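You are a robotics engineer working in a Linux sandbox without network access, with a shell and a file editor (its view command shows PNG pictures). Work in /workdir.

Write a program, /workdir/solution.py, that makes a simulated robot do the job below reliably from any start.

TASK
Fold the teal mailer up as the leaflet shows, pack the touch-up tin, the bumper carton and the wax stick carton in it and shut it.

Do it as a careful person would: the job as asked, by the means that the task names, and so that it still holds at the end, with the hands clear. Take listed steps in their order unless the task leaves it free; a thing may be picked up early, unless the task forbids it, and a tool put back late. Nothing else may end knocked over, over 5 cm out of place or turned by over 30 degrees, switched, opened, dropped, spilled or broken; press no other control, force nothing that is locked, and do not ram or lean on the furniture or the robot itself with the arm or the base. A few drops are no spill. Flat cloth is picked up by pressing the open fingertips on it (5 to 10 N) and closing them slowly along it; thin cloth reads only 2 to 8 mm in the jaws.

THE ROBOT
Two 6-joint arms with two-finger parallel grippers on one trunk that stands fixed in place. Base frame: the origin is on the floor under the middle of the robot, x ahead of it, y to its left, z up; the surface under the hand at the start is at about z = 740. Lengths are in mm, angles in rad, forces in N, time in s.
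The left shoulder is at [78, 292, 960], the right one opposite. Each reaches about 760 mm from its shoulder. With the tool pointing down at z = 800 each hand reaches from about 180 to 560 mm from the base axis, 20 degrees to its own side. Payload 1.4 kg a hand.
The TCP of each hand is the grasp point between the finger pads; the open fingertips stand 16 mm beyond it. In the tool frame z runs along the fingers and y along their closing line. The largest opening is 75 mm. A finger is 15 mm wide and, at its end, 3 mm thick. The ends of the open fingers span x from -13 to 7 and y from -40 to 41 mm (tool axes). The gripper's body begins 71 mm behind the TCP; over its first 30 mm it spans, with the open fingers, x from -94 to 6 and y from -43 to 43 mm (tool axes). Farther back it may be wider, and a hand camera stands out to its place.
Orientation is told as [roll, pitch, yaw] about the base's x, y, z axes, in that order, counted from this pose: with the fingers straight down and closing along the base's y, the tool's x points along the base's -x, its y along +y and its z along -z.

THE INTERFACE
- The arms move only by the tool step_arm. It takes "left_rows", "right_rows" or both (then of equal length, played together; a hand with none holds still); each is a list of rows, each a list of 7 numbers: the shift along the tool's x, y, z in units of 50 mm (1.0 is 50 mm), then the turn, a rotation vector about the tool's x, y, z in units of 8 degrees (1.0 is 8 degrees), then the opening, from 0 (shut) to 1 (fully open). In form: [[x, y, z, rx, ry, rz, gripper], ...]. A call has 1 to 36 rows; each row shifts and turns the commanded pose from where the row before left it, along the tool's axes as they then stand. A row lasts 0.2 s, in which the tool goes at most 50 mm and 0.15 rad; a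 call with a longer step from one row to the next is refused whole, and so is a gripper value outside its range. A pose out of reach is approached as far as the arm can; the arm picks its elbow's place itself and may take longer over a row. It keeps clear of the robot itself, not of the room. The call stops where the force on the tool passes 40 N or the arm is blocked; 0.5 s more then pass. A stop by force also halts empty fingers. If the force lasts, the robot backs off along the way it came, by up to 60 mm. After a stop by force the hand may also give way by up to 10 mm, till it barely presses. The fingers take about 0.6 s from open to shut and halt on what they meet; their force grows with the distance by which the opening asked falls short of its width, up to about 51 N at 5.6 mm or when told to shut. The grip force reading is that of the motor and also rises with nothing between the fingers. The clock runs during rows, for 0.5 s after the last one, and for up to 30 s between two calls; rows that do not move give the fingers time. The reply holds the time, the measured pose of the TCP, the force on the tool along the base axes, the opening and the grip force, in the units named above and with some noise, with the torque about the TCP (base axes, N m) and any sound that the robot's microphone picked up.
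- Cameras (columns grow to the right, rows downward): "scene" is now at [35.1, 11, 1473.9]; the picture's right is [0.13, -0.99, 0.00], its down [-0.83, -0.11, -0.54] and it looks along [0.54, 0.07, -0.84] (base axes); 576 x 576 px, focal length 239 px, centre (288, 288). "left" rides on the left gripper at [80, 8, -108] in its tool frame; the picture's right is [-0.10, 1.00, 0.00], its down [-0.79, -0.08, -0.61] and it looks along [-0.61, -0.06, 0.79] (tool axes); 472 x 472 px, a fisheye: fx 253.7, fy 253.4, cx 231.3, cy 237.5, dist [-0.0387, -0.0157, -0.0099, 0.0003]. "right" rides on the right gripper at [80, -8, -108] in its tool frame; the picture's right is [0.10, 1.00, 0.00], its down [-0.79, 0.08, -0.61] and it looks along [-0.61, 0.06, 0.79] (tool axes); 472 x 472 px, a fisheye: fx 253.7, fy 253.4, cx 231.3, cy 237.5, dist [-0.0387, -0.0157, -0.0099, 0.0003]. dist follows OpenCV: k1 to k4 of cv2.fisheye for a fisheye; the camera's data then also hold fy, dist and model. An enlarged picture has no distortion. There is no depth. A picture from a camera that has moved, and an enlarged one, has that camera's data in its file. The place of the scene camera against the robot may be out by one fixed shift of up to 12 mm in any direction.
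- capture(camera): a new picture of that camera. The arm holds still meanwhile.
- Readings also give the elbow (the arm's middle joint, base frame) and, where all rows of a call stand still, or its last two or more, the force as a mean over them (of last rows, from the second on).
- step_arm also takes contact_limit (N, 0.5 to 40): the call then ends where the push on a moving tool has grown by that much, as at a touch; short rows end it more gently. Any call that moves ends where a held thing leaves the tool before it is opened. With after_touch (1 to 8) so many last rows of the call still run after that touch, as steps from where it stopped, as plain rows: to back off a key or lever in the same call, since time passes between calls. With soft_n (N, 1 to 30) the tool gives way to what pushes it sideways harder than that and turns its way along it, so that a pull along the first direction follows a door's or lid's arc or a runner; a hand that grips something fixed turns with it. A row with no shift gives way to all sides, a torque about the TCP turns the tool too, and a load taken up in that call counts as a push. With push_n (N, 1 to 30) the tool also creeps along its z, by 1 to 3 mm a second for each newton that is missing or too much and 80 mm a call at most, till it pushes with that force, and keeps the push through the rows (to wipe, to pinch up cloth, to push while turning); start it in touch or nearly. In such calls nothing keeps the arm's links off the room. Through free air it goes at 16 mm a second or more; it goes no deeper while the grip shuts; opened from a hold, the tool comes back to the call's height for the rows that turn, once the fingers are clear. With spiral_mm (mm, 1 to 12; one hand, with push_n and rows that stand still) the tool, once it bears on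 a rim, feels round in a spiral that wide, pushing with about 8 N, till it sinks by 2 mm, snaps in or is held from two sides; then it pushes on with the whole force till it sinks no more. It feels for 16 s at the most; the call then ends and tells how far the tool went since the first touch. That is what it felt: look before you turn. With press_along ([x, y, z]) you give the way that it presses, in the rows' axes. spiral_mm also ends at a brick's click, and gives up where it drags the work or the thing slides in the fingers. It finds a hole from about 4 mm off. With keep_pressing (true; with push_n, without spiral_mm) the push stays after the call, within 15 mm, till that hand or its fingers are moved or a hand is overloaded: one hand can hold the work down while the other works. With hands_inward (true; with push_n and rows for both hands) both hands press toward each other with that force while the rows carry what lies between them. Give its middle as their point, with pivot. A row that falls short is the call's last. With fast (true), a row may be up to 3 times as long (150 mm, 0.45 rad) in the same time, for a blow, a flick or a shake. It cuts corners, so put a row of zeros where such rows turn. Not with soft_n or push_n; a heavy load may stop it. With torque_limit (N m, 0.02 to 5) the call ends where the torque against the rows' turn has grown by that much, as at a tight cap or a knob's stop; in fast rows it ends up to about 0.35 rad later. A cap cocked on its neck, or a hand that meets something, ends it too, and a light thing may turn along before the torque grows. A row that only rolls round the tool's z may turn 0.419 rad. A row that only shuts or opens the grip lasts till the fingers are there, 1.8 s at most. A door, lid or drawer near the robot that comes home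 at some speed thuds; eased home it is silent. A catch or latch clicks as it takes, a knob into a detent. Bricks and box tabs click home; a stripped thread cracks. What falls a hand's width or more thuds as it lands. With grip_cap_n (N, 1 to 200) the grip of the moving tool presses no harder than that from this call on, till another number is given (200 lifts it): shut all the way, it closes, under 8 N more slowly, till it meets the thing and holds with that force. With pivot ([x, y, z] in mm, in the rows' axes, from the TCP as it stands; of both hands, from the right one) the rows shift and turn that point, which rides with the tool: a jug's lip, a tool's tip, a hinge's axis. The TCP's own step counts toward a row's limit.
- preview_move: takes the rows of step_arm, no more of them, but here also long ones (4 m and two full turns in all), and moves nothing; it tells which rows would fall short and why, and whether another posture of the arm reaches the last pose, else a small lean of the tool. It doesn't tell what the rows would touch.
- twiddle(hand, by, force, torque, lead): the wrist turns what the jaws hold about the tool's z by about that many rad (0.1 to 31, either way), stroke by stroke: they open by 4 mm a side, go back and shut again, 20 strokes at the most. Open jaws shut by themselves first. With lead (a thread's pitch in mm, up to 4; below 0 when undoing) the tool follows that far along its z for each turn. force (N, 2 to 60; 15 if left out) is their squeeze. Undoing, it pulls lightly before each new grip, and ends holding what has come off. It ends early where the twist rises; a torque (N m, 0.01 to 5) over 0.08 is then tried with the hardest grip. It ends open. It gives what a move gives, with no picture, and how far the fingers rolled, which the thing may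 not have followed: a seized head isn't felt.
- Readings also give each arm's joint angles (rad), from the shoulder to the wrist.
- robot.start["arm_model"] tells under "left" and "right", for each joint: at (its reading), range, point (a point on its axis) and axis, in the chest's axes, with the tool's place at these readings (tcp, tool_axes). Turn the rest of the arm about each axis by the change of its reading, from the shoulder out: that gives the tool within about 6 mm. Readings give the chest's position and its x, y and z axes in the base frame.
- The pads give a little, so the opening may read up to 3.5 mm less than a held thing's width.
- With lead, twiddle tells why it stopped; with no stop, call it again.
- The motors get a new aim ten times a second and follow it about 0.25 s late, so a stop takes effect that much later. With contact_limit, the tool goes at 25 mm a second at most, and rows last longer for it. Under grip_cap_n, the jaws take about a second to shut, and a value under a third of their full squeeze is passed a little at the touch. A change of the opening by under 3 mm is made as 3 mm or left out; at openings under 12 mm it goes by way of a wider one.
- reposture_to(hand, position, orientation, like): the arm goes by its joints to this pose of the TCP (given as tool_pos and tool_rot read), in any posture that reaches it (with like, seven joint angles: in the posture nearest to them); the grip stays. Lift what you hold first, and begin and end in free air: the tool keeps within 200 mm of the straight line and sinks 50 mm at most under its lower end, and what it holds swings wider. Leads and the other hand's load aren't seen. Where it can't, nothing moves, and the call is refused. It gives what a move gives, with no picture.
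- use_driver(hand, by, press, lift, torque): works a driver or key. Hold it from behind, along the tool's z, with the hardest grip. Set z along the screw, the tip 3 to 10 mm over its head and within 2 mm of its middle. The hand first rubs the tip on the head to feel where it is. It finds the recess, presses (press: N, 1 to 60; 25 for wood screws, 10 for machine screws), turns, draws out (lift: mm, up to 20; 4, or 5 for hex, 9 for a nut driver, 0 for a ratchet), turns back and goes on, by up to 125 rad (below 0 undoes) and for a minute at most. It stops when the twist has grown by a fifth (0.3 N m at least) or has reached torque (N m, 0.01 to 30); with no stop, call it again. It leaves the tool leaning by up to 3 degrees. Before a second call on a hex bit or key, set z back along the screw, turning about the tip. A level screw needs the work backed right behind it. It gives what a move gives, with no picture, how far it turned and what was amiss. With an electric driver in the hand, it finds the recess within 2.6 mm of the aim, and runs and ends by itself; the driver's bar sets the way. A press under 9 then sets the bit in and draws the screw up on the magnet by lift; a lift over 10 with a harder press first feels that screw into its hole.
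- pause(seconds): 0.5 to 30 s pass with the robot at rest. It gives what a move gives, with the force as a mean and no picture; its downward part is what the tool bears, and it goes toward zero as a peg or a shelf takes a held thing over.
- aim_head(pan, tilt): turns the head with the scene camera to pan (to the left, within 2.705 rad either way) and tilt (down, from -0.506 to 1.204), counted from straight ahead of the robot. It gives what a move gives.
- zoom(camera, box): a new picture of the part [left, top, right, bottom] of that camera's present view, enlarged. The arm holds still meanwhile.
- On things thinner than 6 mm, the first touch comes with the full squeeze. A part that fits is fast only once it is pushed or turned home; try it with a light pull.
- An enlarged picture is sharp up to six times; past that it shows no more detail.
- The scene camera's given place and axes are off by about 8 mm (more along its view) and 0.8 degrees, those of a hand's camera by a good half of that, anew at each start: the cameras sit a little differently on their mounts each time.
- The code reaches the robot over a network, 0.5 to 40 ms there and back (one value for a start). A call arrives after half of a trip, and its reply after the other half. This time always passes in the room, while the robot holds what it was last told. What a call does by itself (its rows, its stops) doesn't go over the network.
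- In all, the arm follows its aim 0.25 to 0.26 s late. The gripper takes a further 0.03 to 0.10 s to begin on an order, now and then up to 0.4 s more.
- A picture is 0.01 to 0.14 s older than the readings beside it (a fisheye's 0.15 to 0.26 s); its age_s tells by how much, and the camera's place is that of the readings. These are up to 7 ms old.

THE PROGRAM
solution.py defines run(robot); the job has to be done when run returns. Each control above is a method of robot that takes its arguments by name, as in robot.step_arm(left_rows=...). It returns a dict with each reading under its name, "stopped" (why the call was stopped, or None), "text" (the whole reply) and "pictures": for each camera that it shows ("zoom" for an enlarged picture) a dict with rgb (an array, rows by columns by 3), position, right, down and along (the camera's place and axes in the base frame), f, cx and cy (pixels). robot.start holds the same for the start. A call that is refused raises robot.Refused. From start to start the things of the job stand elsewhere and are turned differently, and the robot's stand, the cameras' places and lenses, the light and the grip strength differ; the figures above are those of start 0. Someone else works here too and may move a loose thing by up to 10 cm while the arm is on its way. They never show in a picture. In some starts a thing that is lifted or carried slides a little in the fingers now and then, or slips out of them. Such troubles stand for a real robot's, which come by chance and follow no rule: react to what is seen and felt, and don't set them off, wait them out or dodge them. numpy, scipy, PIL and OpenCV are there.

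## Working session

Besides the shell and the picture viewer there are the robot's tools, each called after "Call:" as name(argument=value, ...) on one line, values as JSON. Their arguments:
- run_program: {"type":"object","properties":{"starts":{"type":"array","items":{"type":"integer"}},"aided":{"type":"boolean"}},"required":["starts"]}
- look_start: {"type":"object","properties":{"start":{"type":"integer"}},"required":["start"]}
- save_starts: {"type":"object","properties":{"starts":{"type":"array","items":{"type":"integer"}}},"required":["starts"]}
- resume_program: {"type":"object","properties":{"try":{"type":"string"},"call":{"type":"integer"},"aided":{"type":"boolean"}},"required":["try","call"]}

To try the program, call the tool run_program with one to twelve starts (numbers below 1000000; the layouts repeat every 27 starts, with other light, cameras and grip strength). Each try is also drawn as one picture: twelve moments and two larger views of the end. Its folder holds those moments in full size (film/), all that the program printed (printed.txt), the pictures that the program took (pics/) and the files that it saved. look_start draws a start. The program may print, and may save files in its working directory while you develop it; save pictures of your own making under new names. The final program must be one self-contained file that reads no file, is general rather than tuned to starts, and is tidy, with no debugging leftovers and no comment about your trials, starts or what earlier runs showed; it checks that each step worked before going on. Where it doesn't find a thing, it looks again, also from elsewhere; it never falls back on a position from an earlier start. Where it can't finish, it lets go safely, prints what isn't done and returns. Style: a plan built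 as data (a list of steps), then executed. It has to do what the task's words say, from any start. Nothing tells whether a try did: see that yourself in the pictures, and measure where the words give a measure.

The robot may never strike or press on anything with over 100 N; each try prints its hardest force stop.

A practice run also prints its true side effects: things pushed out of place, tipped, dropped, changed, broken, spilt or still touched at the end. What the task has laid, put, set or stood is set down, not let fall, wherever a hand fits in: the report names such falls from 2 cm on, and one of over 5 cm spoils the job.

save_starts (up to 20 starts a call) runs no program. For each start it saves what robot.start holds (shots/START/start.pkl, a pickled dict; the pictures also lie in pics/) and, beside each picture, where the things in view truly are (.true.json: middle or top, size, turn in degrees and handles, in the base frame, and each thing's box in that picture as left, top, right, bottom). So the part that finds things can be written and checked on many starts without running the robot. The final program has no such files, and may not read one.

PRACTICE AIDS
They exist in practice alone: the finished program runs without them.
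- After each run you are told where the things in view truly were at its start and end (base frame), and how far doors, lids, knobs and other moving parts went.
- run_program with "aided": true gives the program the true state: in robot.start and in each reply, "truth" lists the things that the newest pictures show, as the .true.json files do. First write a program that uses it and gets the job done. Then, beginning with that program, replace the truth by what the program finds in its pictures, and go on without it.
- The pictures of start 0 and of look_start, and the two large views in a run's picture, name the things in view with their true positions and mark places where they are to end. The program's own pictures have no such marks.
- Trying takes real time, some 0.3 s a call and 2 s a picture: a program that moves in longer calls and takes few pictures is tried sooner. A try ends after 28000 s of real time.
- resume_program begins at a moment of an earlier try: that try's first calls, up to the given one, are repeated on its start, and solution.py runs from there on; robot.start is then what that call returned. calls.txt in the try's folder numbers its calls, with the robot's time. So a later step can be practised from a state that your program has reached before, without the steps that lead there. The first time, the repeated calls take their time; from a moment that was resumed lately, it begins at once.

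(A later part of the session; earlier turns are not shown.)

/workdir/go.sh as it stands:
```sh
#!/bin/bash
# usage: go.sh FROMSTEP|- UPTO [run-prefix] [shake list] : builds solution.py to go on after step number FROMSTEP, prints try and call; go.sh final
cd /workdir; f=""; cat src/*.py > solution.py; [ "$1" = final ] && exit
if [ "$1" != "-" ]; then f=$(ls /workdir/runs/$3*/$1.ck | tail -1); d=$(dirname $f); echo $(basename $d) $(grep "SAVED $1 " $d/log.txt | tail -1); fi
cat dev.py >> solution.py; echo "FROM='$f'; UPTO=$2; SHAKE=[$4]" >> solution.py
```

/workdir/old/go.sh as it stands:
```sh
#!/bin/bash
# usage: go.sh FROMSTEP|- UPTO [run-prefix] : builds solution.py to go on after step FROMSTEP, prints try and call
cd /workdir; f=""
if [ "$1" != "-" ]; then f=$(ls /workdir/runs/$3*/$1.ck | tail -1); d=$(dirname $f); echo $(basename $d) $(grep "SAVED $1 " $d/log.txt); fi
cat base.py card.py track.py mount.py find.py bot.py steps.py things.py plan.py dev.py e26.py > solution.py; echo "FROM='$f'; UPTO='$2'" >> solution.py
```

```bash
cd /workdir && cat src/6_things.py; cat dev.py; cat sum.sh stp.sh
```

```text
# ---- Looking over the table ----

def survey(bot, attempt):
    """Looks over the table from the head; each further attempt holds the arms elsewhere and turns the head."""
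    bot.go('both', (ASIDE, Way((330, 300, 330), aim(270, 45, 90)))[attempt % 2], frame=DESK, settle=3)
    if attempt:
        bot.take(bot.robot.aim_head(pan=(0, -.3, .3)[attempt % 3], tilt=1))
    return bot.head_view(vec(450, 0, TABLE), 220 if attempt else 190)


def loose_creases(bot):
    """The creases of the parts that have been worked on, unless a latched side wall holds them fast."""
    return [name for name in CREASES
            if name not in bot.fast() and any(abs(bot.angles[other]) > 1 for other in CREASES if hangs_on(other, name))]


def locate_mailer(bot, disturbed):
    """Finds the mailer from the head and then from both hands; gives the head's view."""
    for attempt in range(3):
        head = survey(bot, attempt)
        rough = search(head, bot.angles, bot.mailer, 200)
        if rough is None:
            continue
        bot.place(bot.mailer if bot.mailer is not None and close(bot.mailer, rough, 30, 8) else rough)
        x, y = np.clip(bot.mailer[0, 3] - 70, 260, 380), bot.mailer[1, 3]
        bot.move({hand: [Way((max(200 - SIDE[hand] * y, 140), x, 180), aim(320, 8, 140), OPEN)] for hand in HANDS},
                 frame=DESK, settle=3)
        loose = dict.fromkeys(loose_creases(bot) if disturbed else (), 6)
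        for creases in ([], list(loose)):
            views = {hand: bot.view(hand) for hand in HANDS}
            bot.angles = rescan([head, *views.values()], bot.mailer, bot.angles, creases)
            found = [bot.observe(hand, view, loose, start=search(view, bot.angles, bot.mailer, 80, 15))
                     for hand, view in views.items()]
            bot.align_head(head)
        if all(found):
            return head
    raise Trouble('the mailer is not to be seen')


def locate(bot, disturbed=False):
    """Finds the mailer, the leaflet and the things, wherever they are."""
    view = locate_mailer(bot, disturbed)
    if bot.near_limit is None:
        reach = apply(bot.mailer, OUTLINE)[:, 0]
        bot.near_limit, bot.far_limit = reach.min(), max(find_leaflet(view) or 0, reach.max() + 10)
    bot.items = {}
    if len(bot.latched) == 2 and bot.angles['lid'] < 15 and bot.angles['tuck'] < 15:
        look_into_box(bot)
    for attempt in range(1, 4):
        missing = SIZES.keys() - bot.packed - bot.items.keys()
        bot.items.update({name: X for name in missing if (X := find_item(view, name)) is not None})
        if missing <= bot.items.keys():
            break
        view = survey(bot, attempt)


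# ---- Sliding the blank ----

SHOULDER = {hand: vec(60, -300 * SIDE[hand]) for hand in HANDS}
SIDE_SPOTS = [(u, v) for u in (200, 220) for v in (-25, 0, 25)]
FLAT_SPOTS = ([(u, v) for u in (40, 85, 130, 160, 200, 225) for v in (-30, 0, 30)] + [(120, 185), (125, 90), (125, -85)] +
              [(u, v) for u in (30, 70) for v in (-95, 90, 150, 200, 260)])
WELL_ON_CARD = cv2.erode(AREAS.max(0), np.ones((17, 17))) > 0


def lies_flat(bot):
    return bot.angles['back'] < 8 and bot.angles['front'] < 8


def route(bot, goal):
    """The poses through which the blank slides to a goal without touching the leaflet."""
    start = bot.mailer
    count = math.ceil(max(norm(goal[:2, 3] - start[:2, 3]) / 20, abs(wrap(yaw_of(goal) - yaw_of(start))) / 5, 2))
    poses = [blend(start, goal, t) for t in np.linspace(0, 1, count + 1)]
    for X in poses[1:-1] if lies_flat(bot) else ():
        X[0, 3] -= max(apply(X, OUTLINE)[:, 0].max() - bot.far_limit + 10, 0)
    return poses


def drag_spots(bot, poses):
    """Two points of the card on which the hands can bear all along the way, even if they slip; None if there are none."""
    spots = np.array([(u * side, v, 0) for side in (1, -1) for u, v in (FLAT_SPOTS if lies_flat(bot) else SIDE_SPOTS)])
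    tracks = np.array([apply(X, spots) for X in poses])
    slipped = spots + .3 * (tracks[-1] - tracks[0]) @ poses[-1][:3, :3]
    usable = WELL_ON_CARD[cell(slipped)] & (tracks[..., 0] > np.clip(bot.near_limit + 10, 270, 315)).all(0)
    cost = {}
    for hand in HANDS:
        reach = norm(tracks[..., :2] - SHOULDER[hand], axis=2)
        cost[hand] = np.where(usable & ((reach > 230) & (reach < 460)).all(0),
                              norm(tracks[..., :2] - (370, -150 * SIDE[hand]), axis=2).max(0), np.inf)
    apart = (tracks[:, :, None, 1] - tracks[:, None, :, 1]).min(0) > 260
    total = np.where(apart, cost['left'][:, None] + cost['right'], np.inf)
    return dict(zip(HANDS, spots[list(np.unravel_index(total.argmin(), total.shape))])) if total.min() < np.inf else None


def drag(bot, poses, spots):
    """Two fingertips bear on the card and slide it through some poses."""
    def point(hand, X):
        return apply(inv(DESK) @ X, spots[hand]) * mirror(hand)

    def way(hand, X, height, force=(0, 0, 0), step=25):
        return Way(point(hand, X) + (0, 0, height), aim(315), 0, force, step=step)

    def pull(hand, X, Y):
        shift = point(hand, Y) - point(hand, X)
        return 2.5 * shift / max(norm(shift), 2) + press

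    def move(path, settle=2):
        bot.move({hand: path(hand) for hand in HANDS}, frame=DESK, settle=settle)

    press, end = vec(0, 0, -6), poses[-1]
    move(lambda h: [way(h, bot.mailer, 70), way(h, bot.mailer, 35)])
    for hand in HANDS:
        bot.look(hand)
    move(lambda h: [way(h, bot.mailer, 8, step=10), way(h, bot.mailer, 2, press, 3)], settle=1)
    move(lambda h: [way(h, Y, 2, pull(h, X, Y), 8) for X, Y in itertools.pairwise(poses)])
    forces = {hand: pull(hand, *poses[-2:]) for hand in HANDS}
    for _ in range(4):
        lag = {hand: -bot.miss(hand, DESK) * (1, 1, 0) for hand in HANDS}
        if max(map(norm, lag.values())) < 3.5:
            break
        forces = {hand: np.clip(forces[hand] + .15 * lag[hand], -6, 6) for hand in HANDS}
        move(lambda h: [way(h, end, 2, forces[h])])
    move(lambda h: [way(h, end, 2, press), way(h, end, 3), way(h, end, 12), way(h, end, 70)])
    bot.mailer, view = end, bot.view('left')
    travel = np.mean([norm(point(hand, end) - point(hand, poses[0])) for hand in HANDS])
    bot.observe('left', view, moved=3 + travel / 8, start=search(view, bot.angles, end, 80, 15))
    bot.look('right')


def slide_to(bot, goal):
    """Brings the blank to a place, in short hauls."""
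    bot.site = goal
    for haul in range(16):
        if close(bot.mailer, goal, 7 + haul / 2, 2 + haul / 4):
            return
        poses = route(bot, goal)[:7]
        while (spots := drag_spots(bot, poses)) is None:
            if len(poses) < 3:
                raise Trouble('the hands find no hold on the card')
            poses.pop()
        drag(bot, poses, spots)
    raise Trouble('the card does not follow the fingers')


# ---- Moving the tin and the cartons ----

WORK_ZONE = np.array([(x, y * side) for side in (1, -1) for x, y in ((150, 385), (440, 385), (560, 215), (640, 110))])
Grasp = namedtuple('Grasp', 'hand name frame lean')
PACK_LEAN = 31


def intrusion(point, zones):
    """How far a thing at this point comes into the room round any of the zones."""
    hulls = [cv2.convexHull(zone[:, :2].astype(np.float32)) for zone in zones]
    return max([cv2.pointPolygonTest(hull, (float(point[0]), float(point[1])), True) + 60 for hull in hulls] + [0])


def hand_for(bot, name):
    return 'left' if bot.items[name][1, 3] > (-60 if name == 'tin' else 60) else 'right'


def bearing(hand, point):
    return math.atan2(*(point[:2] - SHOULDER[hand])[::-1]) / DEG


def facing(point, azimuth):
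    """A frame on the table whose v axis has this azimuth."""
    return flat(*point[:2], azimuth - 90)


def item_way(height, lean, gap=None, back=0, camera=270, **more):
    """A hand over the thing at a frame's origin, leaning along the frame's v axis."""
    return Way((0, 4 - back, height), aim(camera, lean, 90), gap, **more)


def fits(bot, hand, frame, lean, height=5, camera=270):
    """Whether a hand can come down at a frame, clear of the robot and of the standing mailer."""
    for z in (height, 75):
        corners = bot.arms[hand].parts_at(item_way(z, lean, back=z / 4, camera=camera), frame)
        if corners is None or not lies_flat(bot) and (
                np.abs(apply(inv(bot.mailer), corners) - (0, 20, 150)) < (175, 100, 180)).all(1).any():
            return False
    return True


def grasp_for(bot, name, leans=(30, 15, 0, 42, -15)):
    """A way to take a thing by its width, or None."""
    hand, X = hand_for(bot, name), bot.items[name]
    radial = bearing(hand, X[:2, 3])
    turns = (0, 25, -25, 50, -50) if name == 'tin' else sorted(wrap(yaw_of(X) - radial + vec(0, 180)), key=abs)
    grasps = (Grasp(hand, name, facing(X[:2, 3], radial + t), lean) for lean in leans for t in turns if abs(t) < 105)
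    return next((grasp for grasp in grasps if fits(bot, hand, grasp.frame, grasp.lean)), None)


def glance(bot, hand, name, frame, way):
    """Looks at a thing from over the place where it was last seen; false if it has moved from there."""
    bot.go(hand, way, frame=frame, settle=3)
    before, found = bot.items[name], find_item(bot.view(hand), name, bot.items[name])
    if found is None:
        raise Trouble(f'the {name} is gone from its place')
    bot.items[name] = found
    return norm(found[:2, 3] - before[:2, 3]) < 35


def check_grip(bot):
    hand, name, _, _ = bot.carried
    if not 12 < bot.arms[hand].gap < SIZES[name][1] + 6:
        bot.carried = None
        raise Trouble(f'the {name} is not in the fingers')


def pick(bot, grasp):
    """Takes a thing and lifts it a little; false if it does not lie as the grasp supposes."""
    hand, name, frame, lean = grasp
    bot.go(hand, item_way(130, lean, OPEN, 50), frame=frame, settle=0)
    for height in (75, 38):
        stayed = glance(bot, hand, name, frame, item_way(height, lean, OPEN, height / 4))
        twist = 0 if name == 'tin' else (yaw_of(bot.items[name]) - yaw_of(frame)) % 180 - 90
        if not stayed or abs(twist) > 20:
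            return False
        frame = flat(*bot.items[name][:2, 3], yaw_of(frame) + twist)
    bot.go(hand, item_way(30, lean, min(SIZES[name][1] + 26, OPEN), step=10), item_way(5, lean, step=8),
           frame=frame, settle=2, trim=1)
    bot.go(hand, item_way(5, lean, 0), frame=frame, settle=7, grip_cap_n=25)
    bot.carried = grasp._replace(frame=frame)
    bot.go(hand, item_way(45, lean, step=10), frame=frame, settle=2)
    check_grip(bot)
    return True


def set_down(bot, frame):
    """Sets the carried thing on the table."""
    hand, name, _, lean = bot.carried
    bot.go(hand, item_way(45, lean, step=18), frame=frame, settle=0)
    check_grip(bot)
    bot.go(hand, item_way(4, lean, step=6), frame=frame, settle=2)
    bot.go(hand, item_way(4, lean, min(SIZES[name][1] + 20, OPEN)), frame=frame, settle=3, grip_cap_n=200)
    bot.carried, bot.items[name] = None, frame @ pose(turn('z', 90))
    bot.go(hand, item_way(40, lean, back=10, step=12), frame=frame, settle=0)


def free_spot(bot, hand, name, zones, lean, towed=False):
    """The nearest place on the table that is out of the way and within reach."""
    start, others = bot.items[name][:2, 3], [X[:2, 3] for other, X in bot.items.items() if other != name]
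    zones = zones + [apply(bot.mailer, OUTLINE)]

    def cost(spot):
        room = min([norm(start + (spot - start) * t - other) * (1 if t == 1 else 1.4 if towed else 9)
                    for other in others for t in sweep(0, 1, 4)], default=999)
        stretch = max(norm(spot - SHOULDER[hand]) - (460 if towed else 520), 0)
        return norm(spot - start) + 20 * intrusion(spot, zones) + 40 * max(110 - room, 0) + (25 if towed else 3) * stretch

    spots = [vec(x, -SIDE[hand] * y) for x in range(370, int(min(bot.far_limit - 65, 600)), 20) for y in range(260, 461, 20)]
    for spot in sorted(spots, key=cost):
        if fits(bot, hand, frame := facing(spot, bearing(hand, spot)), lean):
            return frame
    raise Trouble(f'there is no free place for the {name}')


def rub(bot, hand, top, start, end, ways):
    """A fingertip comes down on a thing of height `top` and slides it from one frame to another.

    `ways` gives the hand's waypoint at the start and at the end, for a height and further options.
    """
    first, last = ways
    shift = end[:3, 3] - start[:3, 3]
    pull = 2 * shift / max(norm(shift), 1) + (0, 0, -6)
    bot.go(hand, first(top + 15), first(top + 5, step=5), first(top, force=(0, 0, -6), step=2), frame=start, settle=2)
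    bot.go(hand, first(top, force=pull @ start[:3, :3] * mirror(hand)), frame=start, settle=0)
    bot.go(hand, last(top, force=pull @ end[:3, :3] * mirror(hand), step=10), last(top + 1), last(top + 25), frame=end)


def tow(bot, hand, name, zones):
    """Draws a thing that is too far off for a grasp nearer, under a fingertip. The camera stands aside to clear the table."""
    def leaning(angle):
        return lambda height, back=4, **more: item_way(height, angle, 0, back, camera=0, **more)

    top, azimuth = SIZES[name][2], bearing(hand, bot.items[name][:2, 3])
    frame, spot = facing(bot.items[name][:2, 3], azimuth), free_spot(bot, hand, name, zones, 30, towed=True)
    far = leaning(next((a for a in (30, 40, 48) if fits(bot, hand, frame, a, top, camera=0)), 55))
    bot.go(hand, far(140, 110), frame=frame, settle=0)
    while not glance(bot, hand, name, frame, far(90, 60)):
        frame = facing(bot.items[name][:2, 3], azimuth)
    frame = facing(bot.items[name][:2, 3], azimuth)
    rub(bot, hand, top, frame, spot, (far, leaning(30)))
    bot.items[name] = spot @ inv(frame) @ bot.items[name]
    return spot


def put_aside(bot, name, zones):
    """Moves a thing to a free place outside the zones."""
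    hand, grasp = hand_for(bot, name), grasp_for(bot, name)
    if grasp is None:
        spot, lean = tow(bot, hand, name, zones), 30
    else:
        spot, lean = free_spot(bot, hand, name, zones, grasp.lean), grasp.lean
        if not pick(bot, grasp):
            return
        set_down(bot, spot)
    glance(bot, hand, name, spot, item_way(75, lean, OPEN, 19))
    bot.go(hand, item_way(130, lean, back=50), frame=spot, settle=0)


def clear(bot, zones, fetch=False):
    """Moves whatever lies in the zones out of them and, with `fetch`, brings near what is out of reach."""
    for moves in range(9):
        depth = {name: intrusion(X[:2, 3], zones) for name, X in bot.items.items()}
        names = [name for name in depth if depth[name] > 15 or fetch and grasp_for(bot, name) is None]
        if not names:
            return locate(bot) if moves else None
        name = max(names, key=depth.get)
        bot.go(OTHER[hand_for(bot, name)], ASIDE, frame=DESK, settle=0)
        put_aside(bot, name, zones + [WORK_ZONE])
    raise Trouble(f'the {name} stays in the way')


def square_up(bot):
    """Lays the flat blank square to the robot, between the table's edge and the leaflet, and clears the room round it."""
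    goal = flat(max(min(np.clip(bot.near_limit + 28, 305, 328), bot.far_limit - 322), 285), 0, -90)
    clear(bot, [apply(X, OUTLINE) for X in route(bot, goal)[1:]])
    slide_to(bot, goal)
    clear(bot, [WORK_ZONE], fetch=True)


def make_space(bot):
    """Slides the blank away from the robot, now that its lid is off the table."""
    slide_to(bot, flat(np.clip(bot.far_limit - 205, 400, 406), 0, -90))


# ---- Packing ----

BERTHS = {'tin': (-51, 12), 'wax stick carton': (63, 12), 'bumper carton': (12, 0)}  # u in the box, and the hand's roll


def look_into_box(bot):
    """Notes which things lie in the box, and gives the points of them that show."""
    view = bot.head_view(apply(bot.mailer, (0, 0, 40)), 60)
    bot.align_head(view)
    found = {name: points for name in SIZES if (points := find_in_box(view, bot.mailer, name)) is not None}
    bot.packed = set(found)
    return found


def put_in(bot, name):
    """Sets a thing down on the floor of the box; the hand rolls away from the nearer side wall."""
    for _ in range(5):
        if name not in bot.items:
            raise Trouble(f'the {name} is not to be seen')
        grasp = grasp_for(bot, name, (PACK_LEAN,))
        if grasp is None:
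            put_aside(bot, name, [])
        elif pick(bot, grasp):
            break
    else:
        raise Trouble(f'the {name} cannot be taken')
    hand, width = grasp.hand, SIZES[name][1]
    u, roll = BERTHS[name][0] * SIDE[hand], BERTHS[name][1]
    level = aim(270, PACK_LEAN, 90)
    R, (c, s) = turn('y', -np.sign(u) * roll) @ level, cos_sin(roll)

    def way(height, gap=None, step=25):
        return Way((u - np.sign(u) * height * s / c, 7, 6 + width / 2 * s + height), R, gap, step=step)

    bot.go(hand, Way((215, -20, 45), level, step=18), settle=0)
    check_grip(bot)
    bot.go(hand, Way((190, -20, 100), level), Way((.7 * u, 0, 100), R, step=18), settle=3)
    check_grip(bot)
    bot.look(hand)
    bot.go(hand, way(80), way(28, step=10), trim=1)
    bot.go(hand, way(0, step=6), settle=2)
    bot.go(hand, way(0, width + 9), settle=3, grip_cap_n=200)
    bot.carried = None
    del bot.items[name]
    bot.go(hand, way(30, step=10), way(90), READY, settle=2)


def pack(bot, name):
    """Puts a thing into the box and sees that it leaves room along the side walls for the lid's wings."""
    if name not in bot.packed:
        put_in(bot, name)
    for _ in range(3):
        points = look_into_box(bot).get(name)
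        if points is None:
            raise Trouble(f'the {name} is not in the box')
        excess = max(points[:, 0].max() - 84, 0) + min(points[:, 0].min() + 84, 0)
        if abs(excess) < 4:
            return
        hand, (u, v) = 'right' if excess > 0 else 'left', points.mean(0)
        start, end = (bot.mailer @ pose(p=(x, v, 0)) for x in (u, u - excess - 4 * np.sign(excess)))

        def way(height, **more):
            return Way((0, 0, height), turn('y', -12) @ aim(270, PACK_LEAN, 90), 0, **more)

        bot.go(hand, way(110), frame=start)
        rub(bot, hand, SIZES[name][2] + 2 * HALF_CARD, start, end, (way, way))
        bot.go(hand, way(110), frame=end)
        bot.go(hand, READY)




# ======== development wrapper ========
import sys, pickle, traceback
from PIL import Image
np.set_printoptions(precision=1,suppress=True,linewidth=170,legacy='1.25')
_log=open('log.txt','w'); _trace=[]; DEV=dict(n=0,truth=[],tang={},told={},tM=None,f=0)
def log(*a): _log.write(' '.join(str(x) for x in a)+'\n'); _log.flush()
def abbr(k): return ''.join(w[0] for w in k.split()) if ' ' in k else k
def short(name): return name.replace('teal mailer ','').replace('wall top','top').replace(' wall','').replace('lid wing','wing').replace(' flap','')
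class Spy:
    def __init__(s,r): s._r=r; s.start=r.start; s.Refused=r.Refused; s.note(r.start)
    def note(s,r):
        DEV['r']=r; t=DEV['truth']=r.get('truth',DEV['truth']); DEV['tang'].update({short(x['name']):x['now'] for x in t if 'now' in x})
        for x in t:
            if x['name']=='teal mailer': DEV['tM']=flat(*x['centre'][:2],x['yaw']); DEV['tilt']=x.get('tilt')
            if x['name'][:3] in('tou','bum','wax'): DEV['tang'][x['name'][:3]]=f"{[int(c) for c in x['centre']]}{x['yaw']:.0f}"+(f"t{x['tilt']}" if x.get('tilt') else '')
    def __getattr__(s,k):
        def call(**a):
            r=getattr(s._r,k)(**a); DEV['n']+=1; s.note(r)
            odd=[k[:60]+':'+str(v)[:110] for k,v in r.items() if not('times;' in k or k.startswith(('taken','left_','right_','chest','head','left joints','right joints','stop')) or k in('text','clock','pictures','truth'))]
            if r.get('stopped') or odd: log('!!',DEV['n'],(r.get('stopped') or '').replace('; the commanded pose is now the measured one','')[:500].replace('the force on the tool passed its limit at 40 N','FORCE'),*odd)
            return r
        return call
def caller():
    f=sys._getframe(2)
    while f.f_code.co_name in('go','braced','move','firmly','<lambda>','look','<listcomp>','_w'): f=f.f_back
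    return f'{f.f_code.co_name}:{f.f_lineno-f.f_code.co_firstlineno}'
def news():
    Z,last=DEV['tang'],DEV['told']; o=[]; M=DEV['tM']
    if M is not None: Z['m']=f"{M[:2,3].astype(int).tolist()}{yaw_of(M):.0f}"+(f"t{DEV['tilt']}" if DEV.get('tilt') else '')
    for k,x in sorted(Z.items()):
        if (x!=last.get(k)) if isinstance(x,str) else abs(x-last.get(k,0))>=1: o.append(f'{k}{x}'.replace(' ','') if isinstance(x,str) else f'{abbr(k)}={x:.0f}'); last[k]=x
    return ' '.join(o)
def wrapped(owner,name):
    def deco(new):
        old=getattr(owner,name) if owner else globals()[name]
        def _w(*a,**k): return new(old,*a,**k)
        setattr(owner,name,_w) if owner else globals().__setitem__(name,_w)
    return deco
@wrapped(Bot,'move')
def _(old,b,paths,**k):
    who=caller()
    try: old(b,paths,**k)
    finally:
        hs=[h for h in paths if len(paths)==1 or not b.hold or h!=b.hold.hand]; F=b.mailer if b.mailer is not None and k.get('frame') is None else DESK
        log(f"[{DEV['n']}]",who,news(),*[f"| {h[0]} {np.round(apply(inv(F)@b.arms[h].now,b.arms[h].tip)*mirror(h)).astype(int).tolist()} e{np.round(b.miss(h,F)).astype(int).tolist()} g{b.arms[h].gap:.0f}".replace(', ',',') for h in hs],*[f"F{h[0]}{f:.0f}" for h in HANDS if (f:=norm(DEV['r'].get(h+'_wrist_force',0)))>DEV.get('fmin',29)])
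        _trace.append(dict(n=DEV['n'],M=DEV['tM'] if DEV['tM'] is not None else b.mailer,ang={k:x for k,x in (DEV['tang'] or b.angles).items() if k in PANELS},q={h:(a.q,a.gap,a.chain.bias,a.chain.shift) for h,a in b.arms.items()}))
@wrapped(None,'best_fit')
def _(old,*a): DEV['fit']=old(*a); return DEV['fit']
def overlay(v,G,ang):
    im=(255*(v.rgb/255)**.75).astype(np.uint8); im[~v.free]=im[~v.free]*.8; r=v.rim(panel_poses(G,ang)); d,ok=v.match(r.pixels,r.normals,3)
    for p,g,o in zip(r.pixels,ok&(abs(d)<1.3),v.usable(r.pixels)):
        if o: cv2.circle(im,tuple(p.astype(int)),1,(255,255,0) if g else (255,0,0),-1)
    return im
@wrapped(Bot,'observe')
def _(old,b,h,v,*a,**k):
    who=caller(); before=b.where(h); M=b.mailer; ang=dict(b.angles); ok=old(b,h,v,*a,**k); f=DEV['fit']; n=DEV['n']
    im=overlay(v,f.pose,f.angles); cv2.putText(im,f'{n} {h[0]} {who}',(3,16),0,.55,(255,255,255),1); Image.fromarray(im).save(f'v{n:03d}.jpg',quality=88)
    log(f'[{n}] see',h[0],who,f.matched.total(),round(agreement(f),2),'' if ok else 'REJECTED',b.where(h)-before,*([f"{abbr(c)}:{b.angles[c]:.0f}/{x:.0f}" for c,x in DEV['tang'].items() if c in PANELS and (abs(b.angles[c]-x)>3 or who.startswith('straigh') and c in('front','back') or who.startswith('shut') and c in('lid','tuck','back'))] if DEV['tang'] else [f"{abbr(c)}~{x:.0f}" for c,x in b.angles.items() if abs(ang[c]-x)>2]))
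    return ok
@wrapped(None,'find_item')
def _(old,v,name,near=None):
    X=old(v,name,near); im=v.rgb.copy(); l,w,h=SIZES[name]; DEV['f']+=1
    if X is not None: cv2.polylines(im,[cv2.convexHull(v.pixels(apply(X,cuboid((-l/2,l/2),(-w/2,w/2),(0,h)))).astype(np.int32))],True,(0,255,0))
    Image.fromarray(im).save(f"f{DEV['n']:03d}{name[0]}.jpg",quality=92); log(f"[{DEV['n']}] find",name[:3],X is not None and (X[:2,3],round(yaw_of(X))),DEV['tang'].get(name[:3].replace('tin','tou'),'')); return X
@wrapped(None,'find_in_box')
def _(old,v,M,name):
    P=old(v,M,name); Image.fromarray(v.rgb).save(f"f{DEV['n']:03d}.jpg",quality=92); log(f"[{DEV['n']}] inbox",name[:3],P is not None and (len(P),P.min(0),P.max(0))); return P
@wrapped(None,'rescan')
def _(old,views,M,ang,cs):
    r=old(views,M,ang,cs)
    if cs: log('rescan',*[f"{abbr(c)}:{ang[c]:.0f}>{r[c]:.0f}/{DEV['tang'].get(c,np.nan):.0f}" for c in cs if abs(r[c]-ang[c])>2 or abs(r[c]-DEV['tang'].get(c,r[c]))>4])
    return r
@wrapped(None,'recover')
def _(old,b): log('RECOVER'); old(b); log('recovered',*[f"{abbr(c)}:{b.angles[c]:.0f}/{x:.0f}" for c,x in DEV['tang'].items() if c in PANELS and abs(b.angles[c]-x)>4])
HOLDS=[s.hold for s in PLAN]
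class Done(Exception): pass
@wrapped(None,'perform')
def _(old,b,step):
    i=PLAN.index(step); log('==',i,step.name)
    try: old(b,step)
    except Trouble as e:
        log('TROUBLE',i,e)
        if UPTO<99: raise Done()
        raise
    finally: pickle.dump(_trace,open('trace.pkl','wb'))
    if i in SHAKE: SHAKE.remove(i); raise Trouble('shake')
    d=dict(vars(b),robot=None,hold=b.hold and HOLDS.index(b.hold),arms={h:dict(vars(a),chain=vars(a.chain),motors=vars(a.motors)) for h,a in b.arms.items()})
    pickle.dump((d,DEV['n'],DEV['tang']),open(f'{i}.ck','wb')); log('SAVED',i,DEV['n'])
    if i==UPTO: raise Done()
def load(robot,path):
    b=Bot.__new__(Bot); d,DEV['n'],DEV['tang']=pickle.load(open(path,'rb')); vars(b).update(d); b.robot=robot; b.arms={}; b.hold=None if d['hold'] is None else HOLDS[d['hold']]
    b.angles.update(b.fast())
    for h,v in d['arms'].items():
        a=b.arms[h]=Arm.__new__(Arm); vars(a).update(v)
        for k in('chain','motors'): c=Chain.__new__(Chain); vars(c).update(v[k]); setattr(a,k,c)
    return b
@wrapped(None,'run')
def _(old,robot):
    robot=Spy(robot)
    try:
        b=load(robot,FROM) if FROM else Bot(robot); first=int(FROM.split('/')[-1][:-3])+1 if FROM else 0
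        undone=execute(b,PLAN[first:]); let_go(b)
        log('FINAL','UNDONE '+undone[0].name if undone else 'ok',f"lid~{b.angles['lid']:.0f}",*[f'{abbr(k)}={x:.0f}' for k,x in sorted(DEV['tang'].items()) if k.split()[-1] in('lid','tuck','wing','top')])
    except Done: pass
    except Exception: log('CRASH',traceback.format_exc()[-900:])
#!/bin/bash
# usage: sum.sh RUN [tail]
for d in /workdir/runs/$1*; do echo "### $(basename $d): $(grep -E '^(==|!!|TROU|FINAL|CRASH)' $d/log.txt | grep -v -e 'held thing left' -e 'heard:click' | awk '/^==/{last=$2;next}{printf "[%s] %s; ",last,substr($0,1,130)}END{print "last:",last}')"; [ "${2:-0}" != 0 ] && tail -$2 $d/log.txt | cut -c1-200; done; true
#!/bin/bash
# usage: stp.sh RUNPREFIX step [step...] : the log of these steps
r=$1; shift
for d in /workdir/runs/$r*; do echo "### $(basename $d)"; for s in "$@"; do awk -v s=$s '/^==/{on=($2==s)} on' $d/log.txt | grep -v -e SAVED  | sed -E "s,(bum|tou|wax)\[[^ ]* ${KEEP:+XX},,g" | cut -c1-190; done; done
```

```bash
cd /workdir && cat src/3_vision.py
```

```text
# ---- Seeing the mailer ----

Rim = namedtuple('Rim', 'panel points pixels normals')
Fit = namedtuple('Fit', 'pose twist covariance angles spread seen matched')
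CELL = 4
TABLE_GRID = np.stack(np.meshgrid(np.arange(0, 1000, CELL), np.arange(-700, 700, CELL), TABLE, indexing='ij'), -1)[:, :, 0]


def camera_pose(picture):
    return pose(from_axes([picture['right'], picture['down'], picture['along']]), picture['position'])


class View:
    """A picture with its camera. Pixels that may show the given parts of the robot are not `free`."""

    def __init__(self, picture, place, far_parts=(), near_parts=()):
        self.pose, self.rgb, self.dist = place, picture['rgb'], picture.get('dist')
        self.focal, self.centre = vec(picture['f'], picture.get('fy', picture['f'])), vec(picture['cx'], picture['cy'])
        self.smooth = cv2.GaussianBlur(self.rgb.astype(np.float32), (0, 0), .7)
        red, green = self.smooth[..., 0], self.smooth[..., 1]
        self.chroma = green - red
        hue = self.chroma / (green + red + 10)
        self.teal = np.clip((hue - .05) / .2, 0, 1)
        grey = ((hue > -.09) & (hue < .14) | (self.smooth.max(2) < 14)).astype(np.uint8)
        grey = cv2.morphologyEx(grey, cv2.MORPH_OPEN, np.ones((5, 5)))
        robot = grey & cv2.dilate(self.cover(far_parts), np.ones((25, 25))) | self.cover(near_parts)
        self.free = cv2.dilate(robot, np.ones((7, 7))) == 0
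        if self.dist is not None:
            rows, columns = np.indices(hue.shape)
            self.free &= np.hypot(columns - self.centre[0], rows - self.centre[1]) < 1.02 * self.focal[0]

    def project(self, points):
        """The pixels of points that are given in the camera's frame."""
        if self.dist is None:
            return self.centre + self.focal * points[..., :2] / np.maximum(points[..., 2:], 1)
        radius = norm(points[..., :2], axis=-1, keepdims=True) + 1e-9
        angle = np.arctan2(radius, points[..., 2:])
        stretch = np.polyval([*self.dist[::-1], 1], np.minimum(angle, 1.3) ** 2)
        return self.centre + self.focal * points[..., :2] / radius * angle * stretch

    def pixels(self, points):
        return self.project(apply(inv(self.pose), points))

    def on_table(self, pixels, height):
        rays = (pixels - self.centre) / self.focal
        if self.dist is not None:
            rays = cv2.fisheye.undistortPoints(rays[:, None], np.eye(3), vec(*self.dist))[:, 0]
        rays = rays @ self.pose[:3, :2].T + self.pose[:3, 2]
        return self.pose[:3, 3] + rays * (TABLE + height - self.pose[2, 3]) / np.minimum(rays[:, 2:], -.05)

    def cover(self, bodies):
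        """The pixels that convex bodies cover."""
        mask = np.zeros(self.rgb.shape[:2], np.uint8)
        for corners in bodies:
            corners = apply(inv(self.pose), corners)
            points = (corners[:, None] + corners).reshape(-1, 3) / 2
            pixels = np.clip(self.project(points[points[:, 2] > 15]), -3000, 3000).astype(np.int32)
            if len(pixels) > 2:
                cv2.fillConvexPoly(mask, cv2.convexHull(pixels), 1)
        return mask

    @staticmethod
    def sample(image, pixels, outside=0):
        return map_coordinates(image, [pixels[..., 1] - .5, pixels[..., 0] - .5], order=1, cval=outside)

    def usable(self, pixels):
        index, size = np.floor(pixels).astype(int), np.array(self.free.shape[::-1])
        column, row = np.moveaxis(np.clip(index, 0, size - 1), -1, 0)
        return ((index > 2) & (index < size - 3)).all(-1) & self.free[row, column]

    def rectified(self, image, grid=TABLE_GRID):
        """The image's values at a grid of points in the room; 0 where they are hidden."""
        points = apply(inv(self.pose), grid)
        pixels = self.project(points)
        shown = self.usable(pixels) & (points[..., 2] > .3 * norm(points, axis=-1))
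        return (self.sample(image.astype(np.float32), pixels) * shown).astype(np.float32)

    def rim(self, panels, chosen=True):
        """The edge points that should show, for the panels' poses in the camera's frame."""
        index = np.nonzero(np.broadcast_to(chosen, RIM_PANEL.shape))[0]
        X = panels[RIM_PANEL[index]]
        face, origin = X[:, :3, 2], X[:, :3, 3]
        near_face = -np.sign(np.sum(face * origin, 1))[:, None] * face * HALF_CARD
        points = np.einsum('nij,nj->ni', X[:, :3, :3], RIM_POINT[index]) + origin + near_face
        outward = np.einsum('nij,nj->ni', X[:, :3, :3], RIM_NORMAL[index])
        pixels = self.project(points)
        normals = (self.project(points + .1 * np.cross(face, outward)) - pixels)[:, ::-1] * (1, -1)
        normals /= norm(normals, axis=1, keepdims=True) + 1e-12
        normals *= np.sign(np.sum(normals * (self.project(points + .1 * outward) - pixels), 1))[:, None]
        distance = norm(points, axis=1)
        hits = ray_hits(panels, points)
        hits[RIM_PANEL[index], np.arange(len(index))] = np.inf
        shown = ((1 - hits.min(0)) * distance < 2) & (points[:, 2] > .3 * distance)
        # Against other card an edge shows only by its brown cut face.
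        pixel_size, facing = distance / self.focal[0], -np.sum(outward * points, 1) / distance
        beside = outward + points * (facing / distance)[:, None]
        beside *= (3.5 * pixel_size / (norm(beside, axis=1) + 1e-9))[:, None]
        on_card = ray_hits(panels, points + beside).min(0) < np.inf
        shown &= ~on_card | RIM_IS_CUT[index] & (2 * HALF_CARD * facing > 1.2 * pixel_size)
        return Rim(RIM_PANEL[index][shown], points[shown], pixels[shown], normals[shown])

    def contrast(self, pixels, normals):
        """How clearly teal ends at these pixels, from 0 to 1."""
        inner, outer = (self.sample(self.chroma, pixels + side * normals) for side in (-2.5, 2.5))
        return np.clip((inner - outer) / (np.abs(inner) + 6), 0, 1) * self.sample(self.teal, pixels - 2.5 * normals)

    def match(self, pixels, normals, reach):
        """How far along its normal the teal ends at each pixel, and whether it does within `reach`."""
        offsets = np.arange(-reach - 2.5, reach + 2.51, .5)
        line = pixels[:, None] + offsets[:, None] * normals[:, None]
        chroma, teal = self.sample(self.chroma, line), self.sample(self.teal, line)
        j = np.arange(5, len(offsets) - 5)
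        drop = np.clip((chroma[:, j - 4] - chroma[:, j + 4]) / (np.abs(chroma[:, j - 4]) + 6), 0, 1)
        drop *= teal[:, j - 5] * self.usable(line[:, j])
        before, slope, after = (chroma[:, k - 1] - chroma[:, k + 1] for k in (j - 1, j, j + 1))
        merit = drop * (drop > .3) * (slope >= np.maximum(before, after)) * (slope > 1)
        k, i = j[(merit * (1 - .5 * np.abs(offsets[j]) / reach)).argmax(1)], np.arange(len(pixels))
        excess = chroma[i, k] - (chroma[i, k - 4] + chroma[i, k + 4]) / 2
        fine = np.clip(excess / np.maximum(chroma[i, k - 1] - chroma[i, k + 1], 1e-3), -1, 1)
        return offsets[k] + fine, merit.max(1) > 0


def panel_poses(mailer, angles):
    return mailer @ np.array(list(fold(angles).values()))


def refine(view, expected, covariance, angles, slack, start=None):
    """Fits the model to the picture's edges.

    `expected` is the mailer's pose in the camera's frame and `covariance` that of its twist; `slack` tells how many
    degrees each crease may differ from `angles`. The fit begins at the pose `start`, if one is given.
    """
    n, current = len(CREASES), expected if start is None else start
    prior = block_diag(np.diag([(slack.get(name, .01) * DEG) ** -2 for name in CREASES]), inv(covariance))
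    offset = current @ inv(expected)
    change, fitted = np.r_[np.zeros(n), offset[:3, 3], rotvec_of(offset)], angles
    for reach in (20, 12, 8, 5, 3, 3):
        panels = panel_poses(current, fitted)
        rim = view.rim(panels)
        seen = rim.panel[view.usable(rim.pixels)]
        error, found = view.match(rim.pixels, rim.normals, reach)
        error, (panel, points, pixels, normals) = error[found], (x[found] for x in rim)
        slope = np.stack([np.sum((view.project(points + .1 * e) - pixels) * normals, 1) / .1 for e in np.eye(3)], 1)
        swings = [np.cross(points - apply(X, (*PANELS[name].crease, 0)), slope) @ X[:3, :3] @ crease_axis(name)
                  for name, X in zip(CREASES, panels[1:])]
        J = np.c_[MOVED_BY[panel] * np.stack(swings, 1), slope, np.cross(points, slope)]
        step = np.zeros(n + 6)
        for softness in (2, 1, 1, 1, 1):
            outlier = 1 + ((error - J @ step) / max(reach / 4, .8) / softness) ** 2
            weight = outlier ** (-1 if reach > 4 else -2) / max(reach / 2, 1.5) ** 2
            information = J.T @ (J * weight[:, None]) + prior
            step = np.linalg.solve(information, J.T @ (weight * error) - prior @ change)
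        change += step
        fitted = {name: angles[name] + x / DEG for name, x in zip(CREASES, change)}
        current = pose(rotation(step[n + 3:]), step[n:n + 3]) @ current
    spread, names = inv(information), np.array(list(PANELS))
    return Fit(current, change[n:], spread[n:, n:], fitted, dict(zip(CREASES, np.sqrt(np.diag(spread)) / DEG)),
               Counter(names[seen]), Counter(names[panel[np.abs(error - J @ step) < 1.3]]))


def agreement(fit):
    """The share of the expected edge points that the picture bears out."""
    return fit.matched.total() / max(fit.seen.total(), 90)


def edge_merit(view, panels, crease):
    """How well the picture shows the edges of all that hangs on a crease."""
    rim = view.rim(panels, MOVED_BY[RIM_PANEL, CREASES.index(crease)])
    contrast = np.max([view.contrast(rim.pixels + shift * rim.normals, rim.normals) for shift in (-2, 0, 2)], 0)
    return np.sum((contrast - .35)[view.usable(rim.pixels)])


def best_fit(view, mailer, covariance, angles, slack, other_place=None):
    """The best of the fits that begin as expected, at another place, and with other angles of the loose creases."""
    expected, start = inv(view.pose) @ mailer, None
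    fit = refine(view, expected, covariance, angles, slack)
    if other_place is not None:
        other = refine(view, expected, covariance, angles, slack, inv(view.pose) @ other_place)
        if other.matched.total() > fit.matched.total():
            fit, start = other, inv(view.pose) @ other_place
    for name in CREASES:
        if slack[name] > 3 and fit.matched[name] < .7 * fit.seen[name] + 4:
            low, high = angles[name] - 4 * slack[name], angles[name] + 4 * slack[name]
            trials = np.arange(max(low, -3 if angles[name] >= 0 else -70), min(high, 178), 2.5)
            likeliest = max(trials, key=lambda x: edge_merit(view, panel_poses(fit.pose, {**fit.angles, name: x}), name))
            other = refine(view, expected, covariance, {**angles, name: likeliest}, slack, start)
            if other.matched.total() > fit.matched.total() + 3:
                fit, angles = other, {**angles, name: likeliest}
    return fit


def search(view, angles, near=None, reach=150, turning=180):
    """The mailer's rough pose: where its outline covers the most teal and the least of anything else."""
    half, eye = 85, view.pose[:3, 3]
    teal = view.rectified(2 * view.teal - 1)
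    if near is None:
        near = flat(*TABLE_GRID[np.unravel_index(cv2.blur(np.maximum(teal, 0), (50, 50)).argmax(), teal.shape)][:2], 0)
    allowed, padded = norm(TABLE_GRID - near[:3, 3], axis=-1) < reach, np.pad(teal, half)
    outlines = [apply(X, CORNERS[name]) for name, X in fold(angles).items()]
    best, most = None, 500
    for yaw in yaw_of(near) + np.arange(-turning, turning, 3):
        shape = np.zeros((2 * half + 1,) * 2, np.float32)
        for outline in outlines:
            corners = apply(flat(*near[:2, 3], yaw), outline)
            shadow = eye + (corners - eye) * (eye[2] - TABLE) / np.maximum(eye[2] - corners[:, 2:], 30)
            cv2.fillPoly(shape, [np.round((shadow - near[:3, 3])[:, 1::-1] / CELL + half).astype(np.int32)], 1)
        score = cv2.matchTemplate(padded, shape, cv2.TM_CCORR) * allowed
        if score.max() > most:
            best, most = flat(*TABLE_GRID[np.unravel_index(score.argmax(), score.shape)][:2], yaw), score.max()
    return best


def postures(crease):
    """Angles to try for a crease, together with those of the creases that run on from it."""
    hand, _, kind = crease.rpartition(' ')
    if kind == 'outer':
        return [sided(hand, {'outer': outer, 'top': .45 * bend, 'inner': .55 * bend})
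                for outer in range(0, 91, 10) for bend in range(0, 181, 12)]
    if kind == 'lid':
        return [{'lid': lid, 'tuck': tuck} for lid in range(0, 91, 10) for tuck in range(0, 91, 15)]
    angles = {'ear': range(-45, 110, 9), 'wing': range(-18, 110, 9), 'front': range(0, 100, 9), 'back': range(0, 100, 9)}
    return [{crease: angle} for angle in angles.get(kind, ())]


def rescan(views, mailer, angles, creases):
    """The angles of creases that may stand anywhere: each in turn is set where the outline best covers the teal."""
    gains = [(2 * view.teal - 1) * view.free * (norm(mailer[:3, 3] - view.pose[:3, 3]) / view.focal[0]) ** 2
             for view in views]  # in square millimetres

    def merit(trial):
        panels = [apply(mailer @ X, CORNERS[name]) for name, X in fold(trial).items()]
        total = -100 * sum(abs(trial[name] - angles[name]) ** .5 for name in creases)
        for view, gain in zip(views, gains):
            mask = np.zeros(gain.shape, np.uint8)
            for corners in panels:
                outline = np.linspace(corners, np.roll(corners, -1, 0), 3, endpoint=False, axis=1).reshape(-1, 3)
                cv2.fillPoly(mask, [np.clip(view.pixels(outline), -3000, 3000).astype(np.int32)], 1)
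            total += cv2.mean(gain, mask)[0] * cv2.countNonZero(mask)
        return total

    best = dict(angles)
    for name in 2 * creases:
        best = max([best] + [{**best, **trial} for trial in postures(name)], key=merit)
    for name in creases:
        best = max(({**best, name: best[name] + change} for change in (0, -3, 3, -6, 6)), key=merit)
    return best


# ---- Seeing the other things ----

SIZES = {'tin': (54, 54, 22), 'wax stick carton': (80, 28, 19), 'bumper carton': (70, 45, 20)}
FAN = np.array([cos_sin(angle) for angle in np.arange(0, 360, 11.25)]).T


def tints(view):
    """The logarithms of red, green and blue, measured against those of the wooden table top."""
    colours = np.log(view.smooth + 5)
    red, green, blue = colours.transpose(2, 0, 1)
    wood = view.free & (red > green) & (red - green < .4) & (green - blue > .2)
    return (colours - np.median(colours[wood if wood.any() else view.free], 0)).transpose(2, 0, 1)


def colour_mask(view, name):
    red, green, blue = tints(view)
    if name == 'tin':
        return cv2.morphologyEx(((blue - red > .3) & view.free).astype(np.uint8), cv2.MORPH_OPEN, np.ones((5, 5)))
    tint = (red - green) / .33 if name == 'bumper carton' else (green - blue) / .22 * (np.abs(red - green) < .28)
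    strong, weak = (cv2.medianBlur(((tint > least) & view.free).astype(np.uint8), 3) for least in (1, .55))
    return cv2.morphologyEx(binary_propagation(strong, mask=weak).astype(np.uint8), cv2.MORPH_CLOSE, np.ones((13, 13)))


def fit_item(view, name, hull):
    """The pose on the table at which a thing best fills an outline in the picture, and the misfit that is left."""
    length, width, height = SIZES[name]
    shape = (cylinder((0, 0, height - 1), (0, 0, height), length / 2 - 3, 16) if name == 'tin' else
             cuboid((-length / 2, length / 2), (-width / 2, width / 2), (0, height)))
    middle = view.on_table(hull, shape[:, 2].mean()).mean(0)
    scale, extent = view.focal[0] / norm(middle - view.pose[:3, 3]), (hull @ FAN).max(0)

    def gaps(x):
        return np.r_[((view.pixels(apply(flat(*x[:3]), shape)) @ FAN).max(0) + x[3] - extent) / scale, x[3]]

    fits = [least_squares(gaps, vec(*middle[:2], yaw, 0), loss='soft_l1', max_nfev=25)
            for yaw in ((0,) if name == 'tin' else (0, 45, 90, 135))]
    fit = min(fits, key=lambda f: f.cost)
    return flat(*fit.x[:3]), (np.abs(fit.fun).mean() * scale + max(abs(fit.x[3]) - 2, 0)) / (1 + 1.5 * scale)


def find_item(view, name, near=None):
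    """The pose of the tin or a carton on the table, from the outline of its colour; None if it does not show."""
    (red, green, blue), mask, length = tints(view), colour_mask(view, name), SIZES[name][0]
    best, least = None, 2 if near is None else 3.5
    for contour in cv2.findContours(mask, cv2.RETR_EXTERNAL, cv2.CHAIN_APPROX_NONE)[0]:
        hull = cv2.convexHull(contour)[:, 0] + .5
        ground = view.on_table(hull, 15)[:, :2]
        middle, size = (ground.min(0) + ground.max(0)) / 2, norm(np.ptp(ground, axis=0))
        if len(contour) < 25 or not (.7 * length < size < 2.6 * length and 150 < middle[0] < 850 and abs(middle[1]) < 680):
            continue
        x, y, w, h = cv2.boundingRect(contour)
        patch = np.s_[y:y + h, x:x + w]
        printed = np.ptp(np.percentile(green[patch][mask[patch] > 0], (10, 95))) > .6 and green[patch].max() > -.4
        if name == 'tin' and (not printed or view.teal[patch].mean() > .3):
            continue
        ring = hull.mean(0) + 1.7 * (contour[:, 0] - hull.mean(0))
        on_wood = np.mean((np.abs(view.sample(blue - red, ring, 9)) < .25) & (view.sample(green, ring) > -.9))
        if on_wood > .4 if near is None else norm(middle - near[:2, 3]) < 160:
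            place, error = fit_item(view, name, hull)
            if error < least:
                best, least = place, error
    return best


def find_in_box(view, mailer, name):
    """The points (u, v) of a thing's top that show between the walls of the box; None if it is not there."""
    grid = np.stack(np.meshgrid(np.arange(-93, 94), np.arange(-28, 54), SIZES[name][2] + 3), -1)[:, :, 0]
    mask = colour_mask(view, name)
    if name == 'tin':  # its label is bluer than the card
        _, green, blue = tints(view)
        mask = blue - green > np.median((blue - green)[view.teal > .9]) + .2
    mask = (view.rectified(mask, apply(mailer, grid)) > .5).astype(np.uint8)
    mask = cv2.morphologyEx(cv2.morphologyEx(mask, cv2.MORPH_OPEN, np.ones((3, 3))), cv2.MORPH_CLOSE, np.ones((17, 17)))
    _, labels, stats, _ = cv2.connectedComponentsWithStats(mask)
    areas = stats[1:, cv2.CC_STAT_AREA]
    return grid[labels == 1 + areas.argmax()][:, :2] if areas.max(initial=0) > 400 else None


def find_leaflet(view):
    """How far ahead the foot of the leaflet stands; None if it does not show."""
    red, _, blue = tints(view)
    paper = (view.rectified((blue - red > .35) & (red > -.25)) > .5).astype(np.uint8)
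    paper = cv2.morphologyEx(paper, cv2.MORPH_OPEN, np.ones((1, 12)))
    paper *= (TABLE_GRID[..., 0] > 450) & (np.abs(TABLE_GRID[..., 1]) < 400)
    rows = np.nonzero(paper.sum(1) > 10)[0]
    return CELL * rows[0] if len(rows) else None
```

```bash
cd /workdir && ./go.sh - 99 && tail -1 solution.py
```

```text
FROM=''; UPTO=99; SHAKE=[]
```

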